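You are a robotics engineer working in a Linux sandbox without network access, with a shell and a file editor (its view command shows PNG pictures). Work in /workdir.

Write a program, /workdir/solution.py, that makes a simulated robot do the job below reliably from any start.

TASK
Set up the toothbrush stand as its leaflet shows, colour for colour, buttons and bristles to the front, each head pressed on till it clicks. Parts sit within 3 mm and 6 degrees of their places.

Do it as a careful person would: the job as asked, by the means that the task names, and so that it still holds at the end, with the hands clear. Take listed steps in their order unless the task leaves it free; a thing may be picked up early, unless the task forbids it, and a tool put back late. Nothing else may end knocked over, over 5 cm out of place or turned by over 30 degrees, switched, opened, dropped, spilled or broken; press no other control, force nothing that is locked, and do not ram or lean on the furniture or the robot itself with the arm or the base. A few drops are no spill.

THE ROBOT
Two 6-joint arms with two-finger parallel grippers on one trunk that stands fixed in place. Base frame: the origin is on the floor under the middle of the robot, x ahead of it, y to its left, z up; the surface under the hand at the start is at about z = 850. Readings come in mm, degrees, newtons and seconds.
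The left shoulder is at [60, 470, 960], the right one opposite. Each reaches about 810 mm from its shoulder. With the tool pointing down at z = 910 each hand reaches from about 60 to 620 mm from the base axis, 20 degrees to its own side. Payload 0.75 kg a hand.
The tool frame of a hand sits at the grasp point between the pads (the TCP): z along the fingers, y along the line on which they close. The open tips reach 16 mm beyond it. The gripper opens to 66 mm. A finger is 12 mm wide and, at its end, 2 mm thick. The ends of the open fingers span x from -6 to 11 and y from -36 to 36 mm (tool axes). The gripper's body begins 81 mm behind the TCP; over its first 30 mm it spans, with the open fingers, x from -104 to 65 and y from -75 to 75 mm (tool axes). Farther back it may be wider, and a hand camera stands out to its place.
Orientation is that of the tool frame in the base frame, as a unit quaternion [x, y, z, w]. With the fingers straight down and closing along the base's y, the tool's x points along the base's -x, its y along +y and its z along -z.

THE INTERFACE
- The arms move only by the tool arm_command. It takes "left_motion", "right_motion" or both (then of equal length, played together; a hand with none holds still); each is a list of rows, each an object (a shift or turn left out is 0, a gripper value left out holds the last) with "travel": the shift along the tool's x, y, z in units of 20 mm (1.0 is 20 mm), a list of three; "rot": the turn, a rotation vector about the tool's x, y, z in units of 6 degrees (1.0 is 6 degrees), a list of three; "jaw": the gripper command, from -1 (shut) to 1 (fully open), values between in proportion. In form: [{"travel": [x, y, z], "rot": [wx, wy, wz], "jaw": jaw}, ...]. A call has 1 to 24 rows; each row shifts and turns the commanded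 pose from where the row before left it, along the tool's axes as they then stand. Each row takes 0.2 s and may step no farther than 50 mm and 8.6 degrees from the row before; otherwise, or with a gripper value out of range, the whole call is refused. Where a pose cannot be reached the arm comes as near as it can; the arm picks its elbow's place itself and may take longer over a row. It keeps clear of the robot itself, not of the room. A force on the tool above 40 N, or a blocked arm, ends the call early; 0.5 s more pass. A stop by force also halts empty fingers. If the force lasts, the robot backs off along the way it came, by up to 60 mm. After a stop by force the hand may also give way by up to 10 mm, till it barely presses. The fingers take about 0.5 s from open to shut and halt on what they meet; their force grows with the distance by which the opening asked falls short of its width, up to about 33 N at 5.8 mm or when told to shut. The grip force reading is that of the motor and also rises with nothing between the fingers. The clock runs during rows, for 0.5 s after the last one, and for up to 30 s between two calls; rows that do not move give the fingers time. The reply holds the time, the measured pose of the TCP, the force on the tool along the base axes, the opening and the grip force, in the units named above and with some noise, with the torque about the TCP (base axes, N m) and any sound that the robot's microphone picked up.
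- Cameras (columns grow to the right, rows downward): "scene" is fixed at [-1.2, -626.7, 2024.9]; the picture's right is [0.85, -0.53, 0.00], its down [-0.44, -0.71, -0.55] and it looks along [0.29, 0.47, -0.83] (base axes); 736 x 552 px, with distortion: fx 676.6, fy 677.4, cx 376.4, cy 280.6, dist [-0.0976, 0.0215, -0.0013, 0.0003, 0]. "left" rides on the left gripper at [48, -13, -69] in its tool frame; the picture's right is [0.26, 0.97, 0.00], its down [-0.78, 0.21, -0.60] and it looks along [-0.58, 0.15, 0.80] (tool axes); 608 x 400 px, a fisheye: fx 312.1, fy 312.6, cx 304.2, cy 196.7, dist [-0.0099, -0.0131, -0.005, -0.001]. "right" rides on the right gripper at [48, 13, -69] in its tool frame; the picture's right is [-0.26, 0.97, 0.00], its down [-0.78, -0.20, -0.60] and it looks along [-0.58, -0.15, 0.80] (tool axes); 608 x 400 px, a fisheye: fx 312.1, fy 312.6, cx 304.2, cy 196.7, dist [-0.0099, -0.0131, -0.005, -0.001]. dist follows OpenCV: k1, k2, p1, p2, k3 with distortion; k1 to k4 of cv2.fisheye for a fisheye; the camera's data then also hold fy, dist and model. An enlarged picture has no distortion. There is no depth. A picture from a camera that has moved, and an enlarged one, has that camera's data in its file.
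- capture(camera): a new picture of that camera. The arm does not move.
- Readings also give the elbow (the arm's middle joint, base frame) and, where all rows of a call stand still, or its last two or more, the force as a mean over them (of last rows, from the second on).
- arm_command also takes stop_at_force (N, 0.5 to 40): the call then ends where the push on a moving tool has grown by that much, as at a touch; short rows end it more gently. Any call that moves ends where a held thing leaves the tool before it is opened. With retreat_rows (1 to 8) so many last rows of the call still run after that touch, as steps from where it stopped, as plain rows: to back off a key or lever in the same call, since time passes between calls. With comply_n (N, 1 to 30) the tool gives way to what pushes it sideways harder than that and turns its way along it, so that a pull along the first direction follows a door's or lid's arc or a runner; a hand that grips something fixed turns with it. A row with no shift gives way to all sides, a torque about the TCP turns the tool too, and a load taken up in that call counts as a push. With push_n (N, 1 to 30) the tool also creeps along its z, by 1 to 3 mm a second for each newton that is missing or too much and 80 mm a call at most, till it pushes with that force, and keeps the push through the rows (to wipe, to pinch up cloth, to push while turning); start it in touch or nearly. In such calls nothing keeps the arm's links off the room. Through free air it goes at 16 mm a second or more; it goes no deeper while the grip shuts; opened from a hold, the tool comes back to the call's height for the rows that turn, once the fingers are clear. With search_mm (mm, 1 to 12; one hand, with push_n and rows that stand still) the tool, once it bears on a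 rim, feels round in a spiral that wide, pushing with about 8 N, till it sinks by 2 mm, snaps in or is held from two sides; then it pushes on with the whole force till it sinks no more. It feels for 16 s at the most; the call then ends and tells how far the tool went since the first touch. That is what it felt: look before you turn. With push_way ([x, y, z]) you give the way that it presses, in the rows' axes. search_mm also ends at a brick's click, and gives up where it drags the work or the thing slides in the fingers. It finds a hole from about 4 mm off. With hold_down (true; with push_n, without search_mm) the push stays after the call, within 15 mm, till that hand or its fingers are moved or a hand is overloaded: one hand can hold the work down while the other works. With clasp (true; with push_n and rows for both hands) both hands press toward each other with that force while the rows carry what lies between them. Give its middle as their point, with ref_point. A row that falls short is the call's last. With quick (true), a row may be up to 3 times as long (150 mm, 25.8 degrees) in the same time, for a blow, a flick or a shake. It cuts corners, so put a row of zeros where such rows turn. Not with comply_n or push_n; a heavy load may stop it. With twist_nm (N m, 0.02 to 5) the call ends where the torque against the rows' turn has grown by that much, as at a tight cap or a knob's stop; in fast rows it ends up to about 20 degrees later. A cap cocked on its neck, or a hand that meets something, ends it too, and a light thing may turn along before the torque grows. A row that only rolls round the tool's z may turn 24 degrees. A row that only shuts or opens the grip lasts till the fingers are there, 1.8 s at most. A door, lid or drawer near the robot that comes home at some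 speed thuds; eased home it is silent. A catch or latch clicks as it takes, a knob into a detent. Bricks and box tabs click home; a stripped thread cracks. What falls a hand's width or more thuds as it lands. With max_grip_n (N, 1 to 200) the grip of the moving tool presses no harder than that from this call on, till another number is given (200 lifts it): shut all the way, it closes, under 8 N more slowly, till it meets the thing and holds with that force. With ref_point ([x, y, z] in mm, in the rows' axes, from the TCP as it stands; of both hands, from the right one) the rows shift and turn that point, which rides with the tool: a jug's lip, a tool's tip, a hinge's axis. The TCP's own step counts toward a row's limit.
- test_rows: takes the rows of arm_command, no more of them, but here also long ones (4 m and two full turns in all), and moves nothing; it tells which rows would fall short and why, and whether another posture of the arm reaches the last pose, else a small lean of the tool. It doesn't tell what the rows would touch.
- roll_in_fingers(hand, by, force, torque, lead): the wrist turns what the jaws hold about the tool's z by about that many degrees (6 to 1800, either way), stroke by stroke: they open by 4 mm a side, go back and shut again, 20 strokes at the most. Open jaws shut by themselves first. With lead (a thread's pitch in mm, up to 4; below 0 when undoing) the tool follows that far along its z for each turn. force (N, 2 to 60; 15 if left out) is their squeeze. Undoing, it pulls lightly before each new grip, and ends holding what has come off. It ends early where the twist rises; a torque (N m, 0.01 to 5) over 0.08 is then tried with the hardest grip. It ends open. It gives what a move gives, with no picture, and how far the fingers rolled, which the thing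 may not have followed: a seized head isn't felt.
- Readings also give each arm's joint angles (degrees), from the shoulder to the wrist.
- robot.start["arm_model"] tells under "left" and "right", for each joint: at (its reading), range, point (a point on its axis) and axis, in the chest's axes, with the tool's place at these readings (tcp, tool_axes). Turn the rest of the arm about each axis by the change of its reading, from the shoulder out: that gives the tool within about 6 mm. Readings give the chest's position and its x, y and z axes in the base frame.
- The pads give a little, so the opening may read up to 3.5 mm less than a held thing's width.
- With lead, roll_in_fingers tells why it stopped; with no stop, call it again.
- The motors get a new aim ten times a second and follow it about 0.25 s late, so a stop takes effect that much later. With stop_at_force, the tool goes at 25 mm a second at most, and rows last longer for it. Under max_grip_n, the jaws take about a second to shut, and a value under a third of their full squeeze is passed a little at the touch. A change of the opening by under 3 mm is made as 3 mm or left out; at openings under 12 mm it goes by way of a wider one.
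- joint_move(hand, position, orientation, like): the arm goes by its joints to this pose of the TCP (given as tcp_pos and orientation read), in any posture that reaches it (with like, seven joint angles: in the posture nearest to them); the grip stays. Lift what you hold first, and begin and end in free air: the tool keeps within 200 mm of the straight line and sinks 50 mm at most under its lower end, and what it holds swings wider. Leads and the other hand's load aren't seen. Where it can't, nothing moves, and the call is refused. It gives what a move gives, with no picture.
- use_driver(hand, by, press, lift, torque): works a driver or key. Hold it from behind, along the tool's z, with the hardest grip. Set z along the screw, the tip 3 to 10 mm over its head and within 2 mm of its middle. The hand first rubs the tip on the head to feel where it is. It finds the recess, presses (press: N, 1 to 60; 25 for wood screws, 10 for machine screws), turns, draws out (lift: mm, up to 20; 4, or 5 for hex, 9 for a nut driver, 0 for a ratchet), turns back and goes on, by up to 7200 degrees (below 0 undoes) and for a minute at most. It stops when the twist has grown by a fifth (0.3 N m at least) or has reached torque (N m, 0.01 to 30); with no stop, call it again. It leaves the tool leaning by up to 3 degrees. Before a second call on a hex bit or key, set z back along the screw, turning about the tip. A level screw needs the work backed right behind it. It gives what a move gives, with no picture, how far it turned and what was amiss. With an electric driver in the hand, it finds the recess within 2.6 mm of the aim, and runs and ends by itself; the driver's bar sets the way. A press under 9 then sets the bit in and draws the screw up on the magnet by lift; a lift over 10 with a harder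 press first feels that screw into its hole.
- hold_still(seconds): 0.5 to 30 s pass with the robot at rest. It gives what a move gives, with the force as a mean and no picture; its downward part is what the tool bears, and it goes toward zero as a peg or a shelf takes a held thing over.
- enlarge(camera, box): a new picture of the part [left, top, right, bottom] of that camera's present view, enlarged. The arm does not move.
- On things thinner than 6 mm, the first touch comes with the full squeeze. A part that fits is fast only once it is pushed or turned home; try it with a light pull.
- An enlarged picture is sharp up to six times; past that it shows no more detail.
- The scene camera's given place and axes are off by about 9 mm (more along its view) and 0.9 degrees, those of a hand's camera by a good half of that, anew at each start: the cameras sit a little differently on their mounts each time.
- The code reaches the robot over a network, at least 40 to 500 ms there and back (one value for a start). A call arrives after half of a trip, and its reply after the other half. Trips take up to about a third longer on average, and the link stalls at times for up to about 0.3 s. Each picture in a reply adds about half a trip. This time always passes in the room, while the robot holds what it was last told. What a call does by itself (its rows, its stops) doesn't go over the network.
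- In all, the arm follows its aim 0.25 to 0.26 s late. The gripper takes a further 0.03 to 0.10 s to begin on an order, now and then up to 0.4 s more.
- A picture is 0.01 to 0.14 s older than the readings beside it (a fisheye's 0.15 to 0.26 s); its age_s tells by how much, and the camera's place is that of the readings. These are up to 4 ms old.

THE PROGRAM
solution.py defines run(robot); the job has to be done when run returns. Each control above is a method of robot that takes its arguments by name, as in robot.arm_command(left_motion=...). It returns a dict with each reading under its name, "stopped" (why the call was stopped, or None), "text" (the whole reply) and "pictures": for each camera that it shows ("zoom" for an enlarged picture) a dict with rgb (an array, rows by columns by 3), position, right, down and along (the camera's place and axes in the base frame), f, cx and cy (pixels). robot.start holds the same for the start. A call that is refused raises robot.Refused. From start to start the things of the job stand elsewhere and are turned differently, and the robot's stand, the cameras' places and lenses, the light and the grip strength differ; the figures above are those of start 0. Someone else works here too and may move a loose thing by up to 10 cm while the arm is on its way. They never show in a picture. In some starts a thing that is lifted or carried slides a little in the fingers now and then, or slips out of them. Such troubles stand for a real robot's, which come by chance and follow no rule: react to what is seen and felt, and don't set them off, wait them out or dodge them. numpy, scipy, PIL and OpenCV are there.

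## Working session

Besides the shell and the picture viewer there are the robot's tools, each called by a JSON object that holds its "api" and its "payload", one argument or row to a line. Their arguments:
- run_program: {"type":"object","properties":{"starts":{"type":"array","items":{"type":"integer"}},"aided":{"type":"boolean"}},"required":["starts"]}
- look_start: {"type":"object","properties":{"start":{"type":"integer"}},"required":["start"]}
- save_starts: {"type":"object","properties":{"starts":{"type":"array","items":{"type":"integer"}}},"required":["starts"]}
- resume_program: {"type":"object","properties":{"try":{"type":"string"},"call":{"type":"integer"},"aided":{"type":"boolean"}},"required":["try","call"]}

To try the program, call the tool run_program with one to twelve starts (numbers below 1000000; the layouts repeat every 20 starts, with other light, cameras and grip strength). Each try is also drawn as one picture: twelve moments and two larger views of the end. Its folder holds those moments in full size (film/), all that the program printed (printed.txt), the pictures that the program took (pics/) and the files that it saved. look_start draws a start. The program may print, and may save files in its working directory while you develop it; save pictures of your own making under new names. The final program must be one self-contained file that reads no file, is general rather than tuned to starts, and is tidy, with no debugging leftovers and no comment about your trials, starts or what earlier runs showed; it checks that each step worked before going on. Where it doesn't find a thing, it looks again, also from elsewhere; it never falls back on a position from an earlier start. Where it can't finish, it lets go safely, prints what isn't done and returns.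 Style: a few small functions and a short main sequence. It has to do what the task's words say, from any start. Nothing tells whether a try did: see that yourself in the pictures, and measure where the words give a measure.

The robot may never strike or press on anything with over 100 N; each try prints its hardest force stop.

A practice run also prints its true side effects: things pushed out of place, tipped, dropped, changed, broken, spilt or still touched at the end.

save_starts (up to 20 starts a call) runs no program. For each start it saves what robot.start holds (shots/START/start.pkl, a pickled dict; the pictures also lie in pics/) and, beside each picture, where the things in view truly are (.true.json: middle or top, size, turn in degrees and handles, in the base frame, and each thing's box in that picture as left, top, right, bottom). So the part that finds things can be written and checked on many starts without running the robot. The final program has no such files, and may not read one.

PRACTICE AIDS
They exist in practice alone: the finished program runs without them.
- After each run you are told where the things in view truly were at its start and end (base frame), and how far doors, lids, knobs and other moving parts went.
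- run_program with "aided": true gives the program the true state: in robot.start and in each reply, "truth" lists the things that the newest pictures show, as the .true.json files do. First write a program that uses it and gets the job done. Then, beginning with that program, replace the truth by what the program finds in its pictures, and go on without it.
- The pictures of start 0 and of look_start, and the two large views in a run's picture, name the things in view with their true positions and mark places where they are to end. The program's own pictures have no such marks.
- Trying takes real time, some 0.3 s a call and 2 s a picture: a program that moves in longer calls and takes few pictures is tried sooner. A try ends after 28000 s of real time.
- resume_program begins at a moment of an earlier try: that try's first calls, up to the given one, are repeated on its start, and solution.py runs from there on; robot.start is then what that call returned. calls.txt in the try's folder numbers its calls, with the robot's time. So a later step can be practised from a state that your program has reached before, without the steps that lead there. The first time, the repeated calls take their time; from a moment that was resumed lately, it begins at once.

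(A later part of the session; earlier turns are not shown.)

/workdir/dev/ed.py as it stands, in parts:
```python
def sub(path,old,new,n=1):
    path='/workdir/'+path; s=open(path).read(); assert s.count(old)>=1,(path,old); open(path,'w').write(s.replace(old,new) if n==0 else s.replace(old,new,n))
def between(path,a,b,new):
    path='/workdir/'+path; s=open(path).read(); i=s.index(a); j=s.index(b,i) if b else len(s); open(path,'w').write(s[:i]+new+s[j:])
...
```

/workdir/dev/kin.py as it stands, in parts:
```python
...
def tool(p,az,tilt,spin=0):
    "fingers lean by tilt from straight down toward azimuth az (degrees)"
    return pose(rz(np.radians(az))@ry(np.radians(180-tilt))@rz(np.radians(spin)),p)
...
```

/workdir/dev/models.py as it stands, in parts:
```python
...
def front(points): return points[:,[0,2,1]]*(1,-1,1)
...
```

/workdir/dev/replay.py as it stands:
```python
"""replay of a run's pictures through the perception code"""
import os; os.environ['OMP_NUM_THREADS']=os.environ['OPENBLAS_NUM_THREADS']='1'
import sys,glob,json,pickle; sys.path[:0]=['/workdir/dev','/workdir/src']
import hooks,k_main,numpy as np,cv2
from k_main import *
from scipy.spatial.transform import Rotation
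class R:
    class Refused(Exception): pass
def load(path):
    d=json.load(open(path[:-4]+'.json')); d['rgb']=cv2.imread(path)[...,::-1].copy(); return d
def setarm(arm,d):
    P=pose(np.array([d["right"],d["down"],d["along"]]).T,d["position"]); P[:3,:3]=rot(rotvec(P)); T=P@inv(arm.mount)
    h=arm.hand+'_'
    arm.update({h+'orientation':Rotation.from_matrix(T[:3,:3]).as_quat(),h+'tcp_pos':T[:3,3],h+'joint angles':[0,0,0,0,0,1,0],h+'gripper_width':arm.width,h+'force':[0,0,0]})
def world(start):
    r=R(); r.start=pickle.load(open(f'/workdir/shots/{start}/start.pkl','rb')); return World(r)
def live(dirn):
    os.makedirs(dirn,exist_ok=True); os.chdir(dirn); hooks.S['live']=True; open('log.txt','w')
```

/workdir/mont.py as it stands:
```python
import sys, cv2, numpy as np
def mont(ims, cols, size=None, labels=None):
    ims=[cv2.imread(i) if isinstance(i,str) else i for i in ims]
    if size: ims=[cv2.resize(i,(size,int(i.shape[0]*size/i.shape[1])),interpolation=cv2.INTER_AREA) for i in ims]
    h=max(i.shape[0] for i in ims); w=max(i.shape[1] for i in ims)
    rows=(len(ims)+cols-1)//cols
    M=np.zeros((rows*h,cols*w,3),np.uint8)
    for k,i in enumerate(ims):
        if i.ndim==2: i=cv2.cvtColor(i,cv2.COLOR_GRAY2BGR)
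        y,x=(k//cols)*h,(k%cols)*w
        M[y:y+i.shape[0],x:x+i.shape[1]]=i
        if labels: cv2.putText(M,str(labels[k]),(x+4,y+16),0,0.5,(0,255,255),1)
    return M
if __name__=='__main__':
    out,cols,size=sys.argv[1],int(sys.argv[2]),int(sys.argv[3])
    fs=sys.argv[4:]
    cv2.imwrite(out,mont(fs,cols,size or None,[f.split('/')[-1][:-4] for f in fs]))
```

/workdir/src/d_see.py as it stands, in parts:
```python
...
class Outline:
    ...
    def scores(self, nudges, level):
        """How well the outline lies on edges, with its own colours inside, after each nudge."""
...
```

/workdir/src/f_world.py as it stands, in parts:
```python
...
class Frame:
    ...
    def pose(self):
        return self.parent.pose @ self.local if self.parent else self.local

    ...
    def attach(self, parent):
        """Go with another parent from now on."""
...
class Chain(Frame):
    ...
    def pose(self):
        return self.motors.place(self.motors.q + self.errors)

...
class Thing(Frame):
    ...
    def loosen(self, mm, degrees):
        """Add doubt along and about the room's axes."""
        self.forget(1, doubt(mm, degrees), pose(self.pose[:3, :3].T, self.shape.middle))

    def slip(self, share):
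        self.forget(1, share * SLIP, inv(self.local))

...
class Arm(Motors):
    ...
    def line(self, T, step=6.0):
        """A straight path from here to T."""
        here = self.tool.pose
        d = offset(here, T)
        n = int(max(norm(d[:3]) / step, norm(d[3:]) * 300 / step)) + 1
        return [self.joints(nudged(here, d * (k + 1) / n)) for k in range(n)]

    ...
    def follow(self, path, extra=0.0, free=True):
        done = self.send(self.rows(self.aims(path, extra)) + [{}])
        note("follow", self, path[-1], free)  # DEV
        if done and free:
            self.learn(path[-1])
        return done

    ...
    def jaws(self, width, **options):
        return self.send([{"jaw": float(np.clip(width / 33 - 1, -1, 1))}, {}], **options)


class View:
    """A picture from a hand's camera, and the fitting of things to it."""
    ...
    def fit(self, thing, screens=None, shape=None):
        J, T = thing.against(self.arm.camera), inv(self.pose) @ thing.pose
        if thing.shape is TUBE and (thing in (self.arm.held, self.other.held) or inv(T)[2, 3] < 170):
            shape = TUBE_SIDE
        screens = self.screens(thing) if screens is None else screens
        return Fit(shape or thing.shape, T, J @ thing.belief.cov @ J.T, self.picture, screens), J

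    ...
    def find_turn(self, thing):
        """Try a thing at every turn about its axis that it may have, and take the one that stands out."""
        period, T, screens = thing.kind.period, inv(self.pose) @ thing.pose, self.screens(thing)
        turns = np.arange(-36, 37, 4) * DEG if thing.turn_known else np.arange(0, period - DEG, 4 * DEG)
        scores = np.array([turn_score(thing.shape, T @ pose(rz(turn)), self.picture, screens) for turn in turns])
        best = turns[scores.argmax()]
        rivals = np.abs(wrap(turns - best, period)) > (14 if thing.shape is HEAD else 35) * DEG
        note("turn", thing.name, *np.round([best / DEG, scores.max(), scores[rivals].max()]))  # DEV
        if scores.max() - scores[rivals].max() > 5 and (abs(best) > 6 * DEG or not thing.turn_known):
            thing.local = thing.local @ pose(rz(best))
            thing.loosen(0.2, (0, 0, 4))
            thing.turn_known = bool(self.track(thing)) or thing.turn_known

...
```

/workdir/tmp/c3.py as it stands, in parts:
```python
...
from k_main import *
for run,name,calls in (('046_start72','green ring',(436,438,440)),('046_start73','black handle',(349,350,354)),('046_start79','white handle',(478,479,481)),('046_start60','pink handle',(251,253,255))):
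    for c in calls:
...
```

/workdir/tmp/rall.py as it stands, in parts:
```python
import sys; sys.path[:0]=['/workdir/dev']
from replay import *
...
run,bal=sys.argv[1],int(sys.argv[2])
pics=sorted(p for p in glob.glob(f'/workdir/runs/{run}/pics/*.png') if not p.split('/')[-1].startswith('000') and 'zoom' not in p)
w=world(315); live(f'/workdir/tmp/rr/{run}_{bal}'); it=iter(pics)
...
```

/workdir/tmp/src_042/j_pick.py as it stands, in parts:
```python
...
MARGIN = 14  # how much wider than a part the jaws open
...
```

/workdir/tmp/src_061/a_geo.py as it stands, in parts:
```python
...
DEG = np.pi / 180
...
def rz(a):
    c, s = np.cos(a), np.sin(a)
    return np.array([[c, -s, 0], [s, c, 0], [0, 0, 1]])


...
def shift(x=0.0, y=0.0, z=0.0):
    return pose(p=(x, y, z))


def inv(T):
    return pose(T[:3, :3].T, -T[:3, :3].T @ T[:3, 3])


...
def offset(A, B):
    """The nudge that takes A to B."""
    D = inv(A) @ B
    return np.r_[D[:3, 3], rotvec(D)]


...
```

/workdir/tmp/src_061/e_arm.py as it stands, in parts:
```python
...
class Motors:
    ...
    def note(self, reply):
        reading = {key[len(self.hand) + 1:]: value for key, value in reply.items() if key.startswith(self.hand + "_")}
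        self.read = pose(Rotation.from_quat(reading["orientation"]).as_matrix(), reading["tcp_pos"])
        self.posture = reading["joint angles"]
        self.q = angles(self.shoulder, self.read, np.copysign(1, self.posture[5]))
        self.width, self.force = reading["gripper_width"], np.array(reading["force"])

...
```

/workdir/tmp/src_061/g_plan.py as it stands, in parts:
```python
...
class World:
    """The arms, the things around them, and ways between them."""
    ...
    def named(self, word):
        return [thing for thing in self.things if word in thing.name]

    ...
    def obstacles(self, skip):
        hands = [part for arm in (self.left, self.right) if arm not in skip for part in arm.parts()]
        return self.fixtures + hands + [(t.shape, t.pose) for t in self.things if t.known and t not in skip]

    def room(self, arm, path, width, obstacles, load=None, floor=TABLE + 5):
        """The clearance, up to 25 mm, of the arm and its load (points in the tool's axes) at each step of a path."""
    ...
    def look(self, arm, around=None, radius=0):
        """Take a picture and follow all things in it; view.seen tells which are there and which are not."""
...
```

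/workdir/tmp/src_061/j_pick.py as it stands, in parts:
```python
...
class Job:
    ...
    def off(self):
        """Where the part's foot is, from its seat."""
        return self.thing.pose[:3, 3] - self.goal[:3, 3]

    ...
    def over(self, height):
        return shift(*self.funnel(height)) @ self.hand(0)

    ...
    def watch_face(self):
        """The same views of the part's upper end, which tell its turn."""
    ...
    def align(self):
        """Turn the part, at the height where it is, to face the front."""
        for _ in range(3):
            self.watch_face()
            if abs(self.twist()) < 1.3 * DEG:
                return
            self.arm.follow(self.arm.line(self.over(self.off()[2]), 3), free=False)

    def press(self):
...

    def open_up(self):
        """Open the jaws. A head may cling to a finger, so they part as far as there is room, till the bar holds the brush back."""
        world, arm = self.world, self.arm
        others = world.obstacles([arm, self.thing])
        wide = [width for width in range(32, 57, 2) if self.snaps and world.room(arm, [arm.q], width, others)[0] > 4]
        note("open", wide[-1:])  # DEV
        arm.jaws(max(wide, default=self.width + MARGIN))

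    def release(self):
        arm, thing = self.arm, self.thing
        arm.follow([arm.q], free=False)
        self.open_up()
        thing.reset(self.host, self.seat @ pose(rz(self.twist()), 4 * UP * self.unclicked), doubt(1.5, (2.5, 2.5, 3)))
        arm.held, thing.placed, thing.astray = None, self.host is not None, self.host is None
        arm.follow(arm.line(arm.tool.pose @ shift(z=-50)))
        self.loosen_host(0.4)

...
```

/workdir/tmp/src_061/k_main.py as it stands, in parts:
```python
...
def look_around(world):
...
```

```bash
cd /workdir && (python tmp/rall.py 061_start316 0 &) ; grep -h "?whit" tmp/rr/*_1/log.txt | grep -o "?whitH [^ ]*" | awk -F'[ /]' '$2>0.55' | tr '\n' ' '; echo; grep -h "?bar" tmp/rr/061_start316_1/log.txt | cut -c1-330; python - <<'EOF'
import sys; sys.path[:0]=['/workdir/dev']
from ed import *
# positive evidence for a turn
sub(F,"if scores.max() - scores[rivals].max() > 5 and (","if scores.max() - max(scores[rivals].max(), 2) > 5 and (")
# wide turns are checked
sub(J,'''        """Turn the part, at the height where it is, to face the front."""
        for _ in range(3):
            self.watch_face()
            if abs(self.twist()) < 1.3 * DEG:
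                return
            self.arm.follow(self.arm.line(self.over(self.off()[2]), 3), free=False)
''','''        """Turn the part, at the height where it is, to face the front; a wide turn only where the hand has room."""
        world, arm = self.world, self.arm
        for _ in range(3):
            self.watch_face()
            twist, path = abs(self.twist()), arm.line(self.over(self.off()[2]), 3)
            if twist < 1.3 * DEG or twist > 15 * DEG and world.room(arm, path, arm.width, world.obstacles([arm, self.thing])).min() < 1:
                return
            arm.follow(path, free=False)
''')
between(J,"    def open_up(self):","    def release(self):",'''    def open_up(self):
        """Open the jaws. A part that was squeezed hard may cling to a finger, so for it they part as far as there is room."""
        world, arm = self.world, self.arm
        others, path = world.obstacles([arm, self.thing]), [arm.q, *arm.line(arm.tool.pose @ shift(z=-50), 25)]
        widths = np.arange(self.width + MARGIN, self.width + 42, 2).clip(0, 66) if self.way.turns and self.host else []
        wide = [width for width in widths if world.room(arm, path, width, others).min() > 4]
        note("open", wide[-1:])  # DEV
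        arm.jaws(max(wide, default=self.width + MARGIN))

''')
EOF
grep -n "def between" -A8 dev/ed.py; grep -n "def open_up" -A22 src/j_pick.py; sleep 10
```

```text
?whitH .73/.51/s1.0/z1 ?whitH .69/.42/s.9/z2 ?whitH .66/.88/s1.0/z2 ?whitH .83/.40/s1.0/z1 ?whitH .84/.96/s.4/z2 ?whitH .81/.96/s.4/z2 ?whitH .74/.77/s1.0/z1 ?whitH .74/.92/s1.0/z2 ?whitH .80/.53/s1.0/z1 ?whitH .64/.88/s1.0/z1 ?whitH .77/.85/s1.0/z2 ?whitH .81/.51/s1.0/z1 ?whitH .78/.43/s1.0/z1 ?whitH .78/.45/s.9/z1 ?whitH .69/.86/s1.0/z1 ?whitH .78/.89/s1.0/z2 ?whitH .83/.50/s1.0/z1 ?whitH .68/.90/s1.0/z1 ?whitH .74/.87/s1.0/z1 ?whitH .80/.44/s1.0/z1 ?whitH .78/.86/s1.0/z1 ?whitH .81/.62/s1.0/z1 ?whitH .75/.86/s1.0/z2 ?whitH .81/.51/s1.0/z2 ?whitH .72/.89/s1.0/z2 ?whitH .74/.59/s1.0/z1 ?whitH .78/.43/s.9/z2 
[0] view 26 l ?bar .98/.90/s.3/z3 ?bar .94/.90/s.3/z10 ?bar .25/.04/s.5/z1 ?bar .18/.05/s.5/z4 ?whitH .75/.86/s1.0/z2 ?whitH .81/.51/s1.0/z2 ?whitH .23/.89/s.4/z3 ?whitH .28/.66/s.5/z2 ?blacH .77/.71/s1.0/z1 ?pinkH .81/.83/s1.0/z2 ?pinkH .30/.27/s.3/z3 ?pinkH .33/.26/s.2/z3 ?pinkH .76/.82/s1.0/z7 ?blueR .93/.68/s.8/z0 ?yellR .90
3:def between(path,a,b,new):
4-    path='/workdir/'+path; s=open(path).read(); i=s.index(a); j=s.index(b,i) if b else len(s); open(path,'w').write(s[:i]+new+s[j:])
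5-import glob
6-A,B,C,D,E,F,G,H,I,J,K=[f[9:] for f in sorted(glob.glob('/workdir/src/[a-z]_*.py'))][:11]
329:    def open_up(self):
330-        """Open the jaws. A part that was squeezed hard may cling to a finger, so for it they part as far as there is room."""
331-        world, arm = self.world, self.arm
332-        others, path = world.obstacles([arm, self.thing]), [arm.q, *arm.line(arm.tool.pose @ shift(z=-50), 25)]
333-        widths = np.arange(self.width + MARGIN, self.width + 42, 2).clip(0, 66) if self.way.turns and self.host else []
334-        wide = [width for width in widths if world.room(arm, path, width, others).min() > 4]
335-        note("open", wide[-1:])  # DEV
336-        arm.jaws(max(wide, default=self.width + MARGIN))
337-
338-    def release(self):
339-        arm, thing = self.arm, self.thing
340-        arm.follow([arm.q], free=False)
341-        self.open_up()
342-        thing.reset(self.host, self.seat @ pose(rz(self.twist()), 4 * UP * self.unclicked), doubt(1.5, (2.5, 2.5, 3)))
343-        arm.held, thing.placed, thing.astray = None, self.host is not None, self.host is None
344-        arm.follow(arm.line(arm.tool.pose @ shift(z=-50)))
345-        self.loosen_host(0.4)
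346-
347-    def insert(self, is_in=False):
348-        for vantage in VANTAGES:
349-            self.post_helper(*vantage)
350-            if (is_in or self.enter()) and self.seat_it():
351-                return self.release()
```

```bash
cd /workdir && for f in 662_zoom 675_zoom 680_left 689_zoom 701_zoom 703_zoom 706_zoom 715_left 716_zoom 707_zoom 717_zoom; do python -c "
import json;d=json.load(open('runs/061_start310/pics/$f.json'));print('$f',d['position'],d['along'],round(d['f']))"; done; awk '$2>925 && $2<965' runs/061_start310/calls.txt | awk '{printf "%s:%s:%s ",$1,$2,$4}'; python mont.py tmp/m4.png 2 608 runs/061_start310/pics/{680_left,715_left,681_right,728_right}.png; ls runs/061_start310/film
```

```text
662_zoom [404.5, 6.6, 991.1] [-0.0504, -0.9974, 0.0531] 797
675_zoom [403.5, 10.1, 977.7] [-0.0611, -0.9952, 0.0764] 758
680_left [405.7, 8.0, 983.6] [-0.0519, -0.9985, 0.0133] 312
689_zoom [411.0, 18.0, 971.3] [-0.037, -0.9993, 0.0027] 802
701_zoom [401.6, 8.7, 950.3] [-0.0272, -0.9994, -0.0232] 675
703_zoom [401.4, 8.5, 950.2] [-0.0275, -0.9994, -0.0226] 619
706_zoom [404.4, 5.6, 951.0] [-0.0644, -0.9969, -0.0445] 619
715_left [391.2, 38.3, 925.4] [-0.119, -0.9809, -0.1541] 312
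716_zoom [391.2, 38.3, 925.4] [-0.119, -0.9809, -0.1542] 866
707_zoom [154.1, -119.5, 948.5] [0.9978, -0.0446, 0.0503] 1810
717_zoom [154.0, -119.6, 948.6] [0.9978, -0.0443, 0.0504] 1829
667:925.8:arm_command 668:926.0:test_rows 669:927.7:arm_command 670:928.5:joint_move 671:928.7:test_rows 672:933.2:arm_command 673:933.4:capture 674:937.0:test_rows 675:940.6:arm_command 676:940.8:capture 677:946.8:arm_command 678:947.0:capture 679:950.9:test_rows 680:953.4:arm_command 681:953.5:capture 682:958.2:test_rows 683:962.0:arm_command 684:962.2:capture 00_0s.png
01_42s.png
02_94s.png
03_131s.png
04_186s.png
05_261s.png
06_403s.png
07_560s.png
08_690s.png
09_807s.png
10_997s.png
11_1112s.png
```

View /workdir/tmp/m4.png

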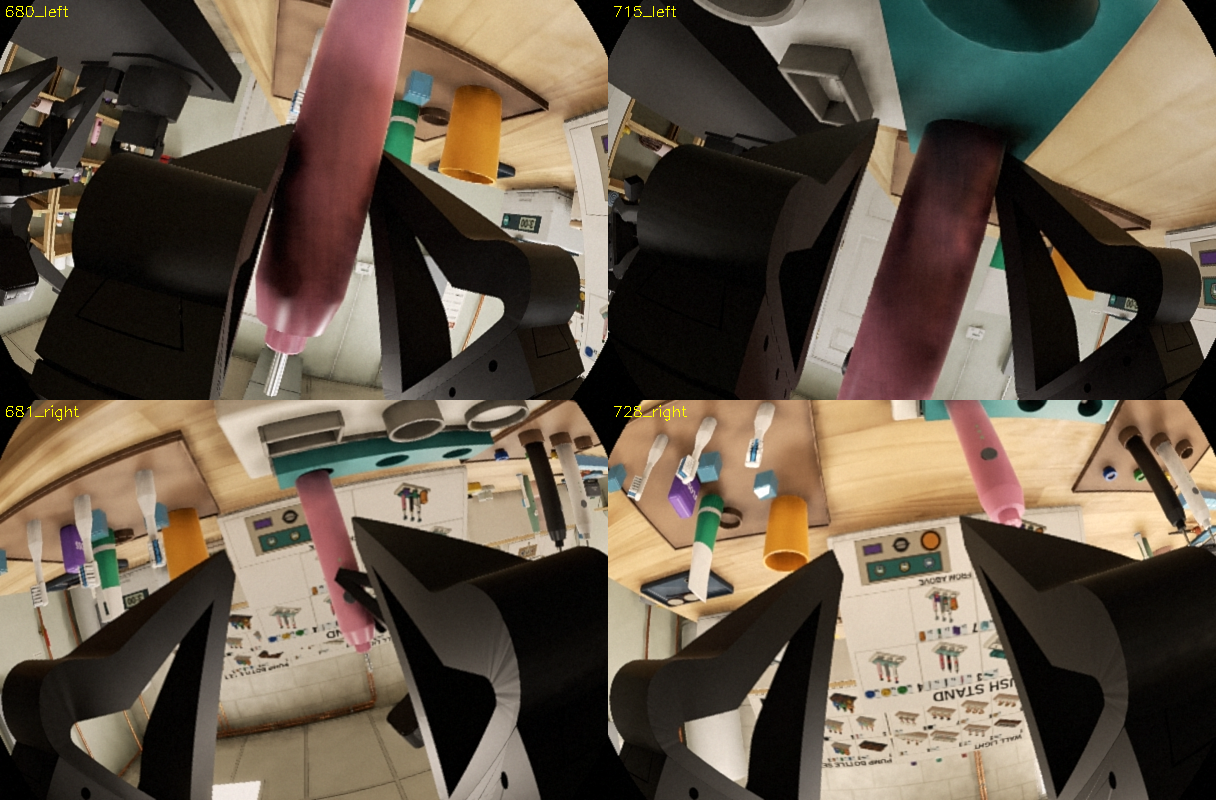

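```bash
cd /workdir && awk '$2>865 && $2<934' runs/061_start310/calls.txt | awk '{printf "%s:%s:%s ",$1,$2,$4}'; echo; head -3 runs/061_start310/calls.txt; ls runs/061_start310/pics | sed -n '/^6[89]/p;/^7[0-2]/p' | grep json | tr '\n' ' '
```

```text
616:865.3:arm_command 617:866.6:arm_command 618:867.8:arm_command 619:869.1:arm_command 620:870.4:arm_command 621:870.7:enlarge 622:871.4:enlarge 623:873.6:arm_command 624:873.8:test_rows 625:876.9:arm_command 626:877.0:capture 627:877.5:capture 628:879.4:arm_command 629:880.8:arm_command 630:882.3:arm_command 631:883.7:arm_command 632:885.2:arm_command 633:886.8:arm_command 634:888.2:arm_command 635:888.4:enlarge 636:889.1:enlarge 637:890.7:arm_command 638:892.0:arm_command 639:893.3:arm_command 640:894.6:arm_command 641:895.9:arm_command 642:897.1:arm_command 643:898.4:arm_command 644:899.7:arm_command 645:901.0:arm_command 646:901.1:enlarge 647:901.8:enlarge 648:902.2:enlarge 649:902.6:enlarge 650:905.1:arm_command 651:905.2:enlarge 652:905.6:enlarge 653:907.2:arm_command 654:908.3:arm_command 655:909.4:arm_command 656:910.5:arm_command 657:911.8:arm_command 658:911.9:test_rows 659:914.6:arm_command 660:914.8:capture 661:915.3:enlarge 662:915.9:enlarge 663:917.3:arm_command 664:917.5:test_rows 665:920.1:arm_command 666:920.4:test_rows 667:925.8:arm_command 668:926.0:test_rows 669:927.7:arm_command 670:928.5:joint_move 671:928.7:test_rows 672:933.2:arm_command 673:933.4:capture 
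1 0.2 s test_rows
2 4.6 s arm_command
3 4.8 s test_rows
680_left.json 681_right.json 689_zoom.json 690_zoom.json 701_zoom.json 702_zoom.json 703_zoom.json 704_zoom.json 706_zoom.json 707_zoom.json 715_left.json 716_zoom.json 717_zoom.json 728_right.json 
```

```bash
cd /workdir && awk '$2>835 && $2<866' runs/061_start310/calls.txt | awk '{printf "%s:%s:%s ",$1,$2,$4}'; echo; python - <<'EOF'
import glob,re,numpy as np
v=[]
for f in glob.glob('/workdir/runs/05[48]*/log.txt'):
    for l in open(f):
        if '] lower' in l:
            tr=re.findall(r'\[([^\]]*)\]',l)[1:]
            if not tr: continue
            a=np.array([[float(x) for x in t.split()] for t in tr])
            if a[0,2]>9 and a[-1,2]>3: v.append((a[-1,3],len(a)))
v=np.array(v); print(len(v),np.percentile(v[:,0],[5,25,50,75,95,99,100]),np.percentile(v[:,1],[5,50,95,100]))
import sys; sys.path[:0]=['/workdir/dev','/workdir/src']
import hooks
b=[]
for f in glob.glob('/workdir/runs/058*/st/v*.pkl')[::9]:
    try: w=hooks.load(f); b+= [w.left.bias,w.right.bias]
    except Exception as e: pass
b=np.abs(b)*57.3; np.set_printoptions(precision=2); print(len(b),np.percentile(b,[50,95,99,100],axis=0))
EOF
```

```text
591:835.9:arm_command 592:837.2:arm_command 593:838.5:arm_command 594:839.8:arm_command 595:841.1:arm_command 596:842.4:arm_command 597:843.6:arm_command 598:844.9:arm_command 599:845.0:enlarge 600:845.6:enlarge 601:847.6:arm_command 602:849.3:arm_command 603:849.4:capture 604:849.9:capture 605:852.4:arm_command 606:853.9:arm_command 607:855.3:arm_command 608:855.5:enlarge 609:856.1:enlarge 610:857.6:arm_command 611:858.9:arm_command 612:860.2:arm_command 613:861.5:arm_command 614:862.7:arm_command 615:864.0:arm_command 616:865.3:arm_command 
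307 [ 3.    5.5   8.    9.   11.   12.94 14.  ] [ 2.  3.  8. 11.]
664 [[0.17 0.17 0.21 0.18 0.2  0.23]
 [0.49 0.68 0.98 0.43 0.53 0.68]
 [0.57 0.86 1.51 0.6  0.7  0.97]
 [0.7  0.94 1.69 1.11 0.85 1.28]]
```

```bash
cd /workdir && awk '$2>790 && $2<836' runs/061_start310/calls.txt | awk '{printf "%s:%s:%s ",$1,$2,$4}'; echo; for f in $(ls runs/061_start310/pics/6[1-6]*.json); do python -c "
import json;d=json.load(open('$f'));print('$f'[-14:],d['position'],d['along'],round(d['f']))"; done; P=runs/061_start310/pics; L=$(ls $P/*.png | awk -F/ '{split($NF,a,"_"); if (a[1]>=620 && a[1]<=663) print}'); python mont.py tmp/m2.png 6 300 $L
```

```text
563:791.2:arm_command 564:791.6:test_rows 565:797.1:arm_command 566:797.2:test_rows 567:801.3:arm_command 568:801.5:capture 569:803.5:arm_command 570:803.6:capture 571:805.5:arm_command 572:806.6:arm_command 573:807.9:arm_command 574:810.0:arm_command 575:810.1:capture 576:811.6:test_rows 577:817.1:arm_command 578:817.2:test_rows 579:818.9:arm_command 580:819.1:test_rows 581:824.6:arm_command 582:824.8:test_rows 583:827.1:arm_command 584:827.2:capture 585:827.8:capture 586:830.7:arm_command 587:832.1:arm_command 588:833.6:arm_command 589:833.8:enlarge 590:834.4:enlarge 591:835.9:arm_command 
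/613_left.json [268.2, 368.9, 1087.8] [0.9482, -0.0248, -0.3169] 312
/614_zoom.json [268.1, 368.9, 1087.7] [0.9482, -0.0247, -0.317] 700
/620_left.json [430.0, 459.1, 960.4] [0.1491, -0.987, -0.0597] 312
/622_left.json [430.0, 441.7, 946.4] [0.1508, -0.987, -0.0551] 312
/628_left.json [430.9, 424.9, 966.9] [0.1458, -0.9877, -0.056] 312
/637_left.json [405.5, 3.9, 997.4] [-0.0517, -0.9986, -0.0058] 312
638_right.json [178.3, -45.2, 1010.5] [0.9193, -0.3254, -0.2214] 312
/642_zoom.json [403.3, 7.2, 993.1] [-0.0479, -0.9982, 0.0354] 813
/643_zoom.json [178.4, -45.2, 1010.8] [0.9193, -0.3254, -0.2215] 1628
/652_zoom.json [401.2, 9.2, 990.2] [-0.0414, -0.997, 0.0656] 805
/653_zoom.json [178.7, -45.4, 1011.3] [0.9193, -0.3255, -0.2214] 1628
/657_left.json [404.8, 5.6, 994.8] [-0.0481, -0.9987, 0.0172] 312
658_right.json [179.2, -45.0, 1011.4] [0.9203, -0.3254, -0.2171] 312
/662_zoom.json [404.5, 6.6, 991.1] [-0.0504, -0.9974, 0.0531] 797
/663_zoom.json [179.1, -44.9, 1011.6] [0.9204, -0.3254, -0.2167] 1620
```

View /workdir/tmp/m2.png

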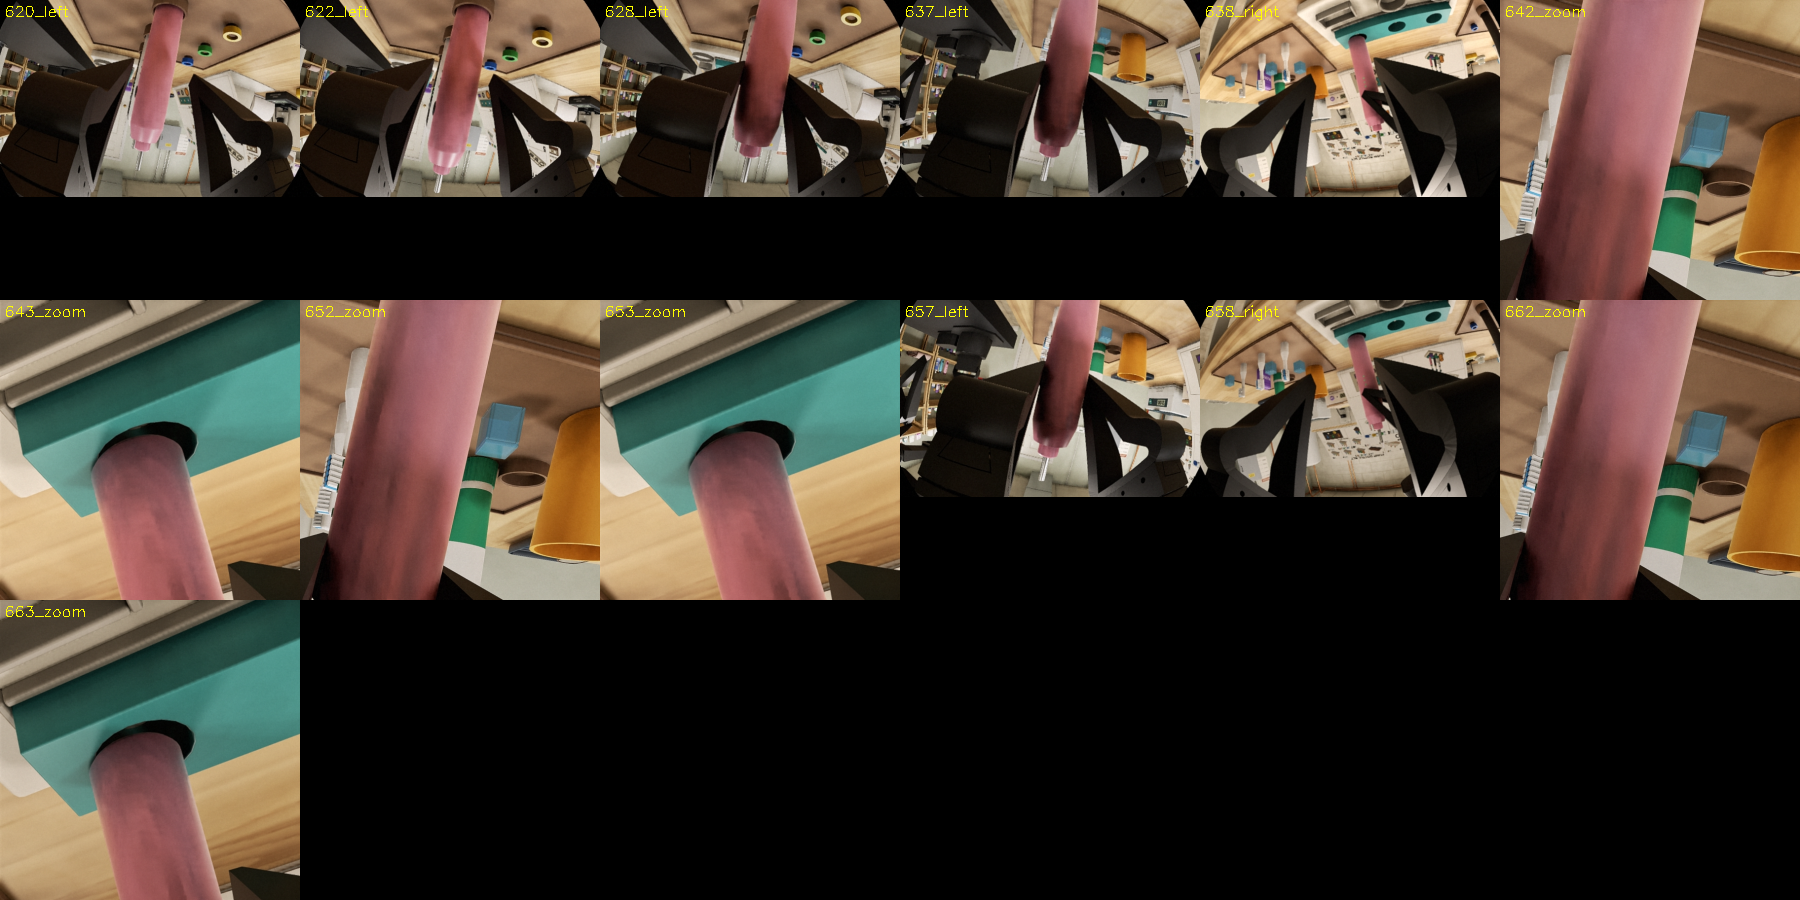

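```bash
cd /workdir && cat > tmp/r310.py <<'EOF'
import sys; sys.path[:0]=['/workdir/dev']
from replay import *
np.set_printoptions(precision=2)
def merits(v,t):
    s=t.local; cov=t.belief.cov.copy(); t.slip(1); out=[]
    for d in range(0,60,8):
        t.local=s@shift(z=-d); f,_=v.fit(t); out.append((f.edges,f.colour,-offset(inv(v.pose)@t.parent.pose@s,f.T)[2]))
    t.local=s; t.belief.cov=cov; f,_=v.fit(t); o=np.array(out); k=(o[:,0]+o[:,1]).argmax()
    return f"plain {f.edges:.2f}/{f.colour:.2f} z{f.surprise:.0f} | best k{k} {o[k]} | e {o[:,0]} c {o[:,1]}"
if sys.argv[1]=='a':
    run='061_start310'; P=f'/workdir/runs/{run}/pics/'
    pics=sorted(p for p in glob.glob(P+'*.png') if not p.split('/')[-1].startswith('000') and 'zoom' not in p)
    w=world(310); it=iter(pics); World.visit=lambda s,a,p:True; World.park=lambda s,a:None
    def view(s,arm,around=None,radius=0):
        p=next(it)
        while arm.hand not in p: p=next(it)
        d=load(p); setarm(arm,d); return View(s,arm,d)
    World.view=view; look_around(w); t=w.named('pink handle')[0]; a=w.left; w.named('bar')[0].known=w.base.known=False
    it=iter([P+f for f in('613_left.png','620_left.png','622_left.png','628_left.png','637_left.png','657_left.png','680_left.png')])
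    t.local=t.local@pose(rz(10*DEG)); w.look(a); a.width=42; print(w.look(a).seen[t],w.look(a).seen[t])
    a.width=26.5; v=w.view(a); t.local=shift(z=34)@t.local; t.attach(a.tool); a.held=t; t.loosen(1,1.5); print(inv(t.local)[:3,3]); print(merits(v,t))
    for k in range(3): print(merits(w.view(a),t))
else:
    n=0
    for f in sorted(glob.glob('/workdir/runs/058*/st/v*.pkl')):
        run,call=f.split('/')[3],f.split('/')[-1][1:-4]
        if not 150<int(call)<900 or not os.path.exists(f.replace('/v','/p')): continue
        d=pickle.load(open(f.replace('/v','/p'),'rb'))
        if d.get('model')!='fisheye': continue
        w=hooks.load(f); a=getattr(w,d['hand'])
        if a.held and 'handle' in a.held.name:
            w.left.gains=w.right.gains=np.ones(3); d['rgb']=cv2.imdecode(d['rgb'],1); print(run[-3:],call,a.held.name[:4],merits(View(w,a,d),a.held)[:60],flush=True)
EOF
(timeout 60 python tmp/r310.py b > tmp/r310b.txt 2>&1 &) ; python tmp/r310.py a; sleep 25; cat tmp/r310b.txt
```

```text
True True
[-2.77  0.96 68.84]
plain 0.73/0.32 z1 | best k6 [ 0.9   0.72 34.17] | e [0.47 0.58 0.89 0.89 0.89 0.88 0.9  0.88] c [0.66 0.71 0.72 0.73 0.72 0.72 0.72 0.72]
plain 0.71/0.45 z1 | best k3 [ 0.94  0.79 33.97] | e [0.59 0.92 0.92 0.94 0.93 0.92 0.92 0.92] c [0.77 0.79 0.79 0.79 0.79 0.79 0.79 0.79]
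plain 0.69/0.51 z3 | best k2 [ 0.93  0.78 33.31] | e [0.52 0.64 0.93 0.94 0.93 0.93 0.93 0.93] c [0.79 0.7  0.78 0.78 0.78 0.78 0.78 0.78]
plain 0.79/0.52 z3 | best k3 [ 0.95  0.78 21.74] | e [0.94 0.94 0.94 0.95 0.94 0.7  0.76 0.72] c [0.78 0.78 0.78 0.78 0.78 0.71 0.71 0.7 ]
148 368 pink plain 0.90/0.54 z1 | best k0 [0.89 0.54 0.13] | e [0.89 0.85
148 377 pink plain 0.92/0.68 z1 | best k0 [0.97 0.79 1.94] | e [0.97 0.93
148 433 whit plain 0.90/0.62 z1 | best k0 [ 0.9   0.62 -1.2 ] | e [0.9  0
148 442 whit plain 0.86/0.70 z3 | best k0 [ 0.65  0.74 10.54] | e [0.65 0
148 497 blac plain 0.91/0.85 z1 | best k1 [0.9  0.85 0.12] | e [0.9  0.9 
148 504 blac plain 0.90/0.85 z1 | best k1 [ 0.91  0.86 -0.54] | e [0.91 0
213 275 pink plain 0.96/0.52 z1 | best k0 [ 0.96  0.51 -0.43] | e [0.96 0
213 284 pink plain 0.97/0.67 z2 | best k2 [0.78 0.76 9.87] | e [0.84 0.82
213 349 whit plain 0.94/0.62 z1 | best k1 [ 0.94  0.62 -0.44] | e [0.94 0
213 358 whit plain 0.92/0.70 z3 | best k0 [ 0.92  0.7  -0.79] | e [0.92 0
213 416 blac plain 0.89/0.85 z0 | best k1 [ 0.91  0.85 -0.13] | e [0.89 0
213 423 blac plain 0.94/0.79 z2 | best k0 [ 0.95  0.79 -0.54] | e [0.95 0
224 412 pink plain 0.91/0.52 z1 | best k4 [0.83 0.51 7.27] | e [0.73 0.83
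224 421 pink plain 0.84/0.62 z2 | best k0 [0.83 0.67 2.38] | e [0.83 0.83
224 554 whit plain 0.82/0.68 z1 | best k1 [0.82 0.7  0.1 ] | e [0.83 0.82
224 561 whit plain 0.88/0.59 z2 | best k0 [ 0.87  0.59 -0.61] | e [0.87 0
224 580 whit plain 0.87/0.54 z1 | best k1 [ 0.86  0.54 -0.45] | e [0.86 0
224 610 whit plain 0.85/0.67 z2 | best k1 [ 0.87  0.68 -1.65] | e [0.86 0
224 639 whit plain 0.82/0.67 z2 | best k1 [ 0.81  0.67 -2.17] | e [0.82 0
224 661 whit plain 0.83/0.74 z1 | best k2 [0.83 0.73 1.16] | e [0.82 0.82
224 685 whit plain 0.76/0.73 z1 | best k1 [ 0.76  0.74 -1.44] | e [0.75 0
224 709 whit plain 0.70/0.73 z3 | best k2 [ 0.71  0.74 -4.29] | e [0.71 0
224 714 whit plain 0.79/0.77 z3 | best k1 [0.79 0.77 2.14] | e [0.79 0.79
224 749 whit plain 0.84/0.58 z1 | best k0 [ 0.83  0.57 -0.96] | e [0.83 0
224 758 whit plain 0.90/0.74 z3 | best k0 [ 0.91  0.74 -0.34] | e [0.91 0
224 783 whit plain 0.86/0.69 z1 | best k1 [ 0.85  0.7  -0.3 ] | e [0.86 0
224 808 whit plain 0.86/0.68 z1 | best k0 [ 0.87  0.69 -0.2 ] | e [0.87 0
224 835 whit plain 0.83/0.64 z1 | best k0 [0.82 0.65 0.57] | e [0.82 0.81
224 864 whit plain 0.80/0.65 z1 | best k0 [ 0.81  0.66 -0.31] | e [0.81 0
224 890 whit plain 0.82/0.65 z1 | best k0 [0.81 0.66 1.41] | e [0.81 0.81
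225 472 pink plain 0.94/0.73 z1 | best k1 [ 0.91  0.74 -0.67] | e [0.85 0
225 481 pink plain 0.88/0.75 z3 | best k1 [0.9  0.73 5.21] | e [0.71 0.9 
225 540 whit plain 0.95/0.56 z1 | best k0 [ 0.94  0.58 -0.63] | e [0.94 0
225 549 whit plain 0.91/0.75 z2 | best k0 [0.9  0.75 0.62] | e [0.9  0.77
225 606 blac plain 0.90/0.84 z1 | best k0 [ 0.91  0.84 -0.48] | e [0.91 0
225 613 blac plain 0.88/0.78 z1 | best k0 [ 0.9   0.77 -0.09] | e [0.9  0
229 300 pink plain 0.93/0.42 z2 | best k1 [0.88 0.45 8.23] | e [0.91 0.88
229 309 pink plain 0.96/0.63 z1 | best k0 [0.95 0.63 3.6 ] | e [0.95 0.91
229 365 whit plain 0.93/0.67 z1 | best k1 [ 0.94  0.67 -0.37] | e [0.93 0
229 372 whit plain 0.88/0.86 z3 | best k1 [0.89 0.87 2.  ] | e [0.88 0.89
229 427 blac plain 0.89/0.84 z1 | best k0 [0.89 0.84 0.54] | e [0.89 0.89
229 436 blac plain 0.92/0.78 z1 | best k0 [ 0.91  0.78 -1.  ] | e [0.91 0
231 179 pink plain 0.91/0.58 z1 | best k0 [ 0.92  0.54 -0.23] | e [0.92 0
231 188 pink plain 0.81/0.70 z4 | best k1 [0.91 0.68 4.49] | e [0.9  0.91
231 246 whit plain 0.87/0.69 z1 | best k0 [ 0.85  0.69 -0.68] | e [0.85 0
231 255 whit plain 0.90/0.69 z1 | best k0 [0.94 0.69 1.18] | e [0.94 0.9 
231 345 blac plain 0.81/0.79 z1 | best k0 [ 0.84  0.78 -0.54] | e [0.84 0
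231 354 blac plain 0.86/0.81 z1 | best k0 [ 0.86  0.81 -0.55] | e [0.86 0
236 331 pink plain 0.89/0.38 z1 | best k0 [ 0.91  0.38 -0.12] | e [0.91 0
236 340 pink plain 0.93/0.52 z3 | best k0 [ 0.93  0.53 -0.52] | e [0.93 0
236 399 whit plain 0.94/0.71 z1 | best k1 [0.95 0.71 0.11] | e [0.94 0.95
236 408 whit plain 0.91/0.81 z2 | best k1 [ 0.91  0.81 -0.36] | e [0.91 0
236 462 blac plain 0.88/0.80 z0 | best k2 [ 0.89  0.8  -0.1 ] | e [0.88 0
236 471 blac plain 0.90/0.73 z1 | best k1 [ 0.9   0.73 -0.41] | e [0.9  0
```

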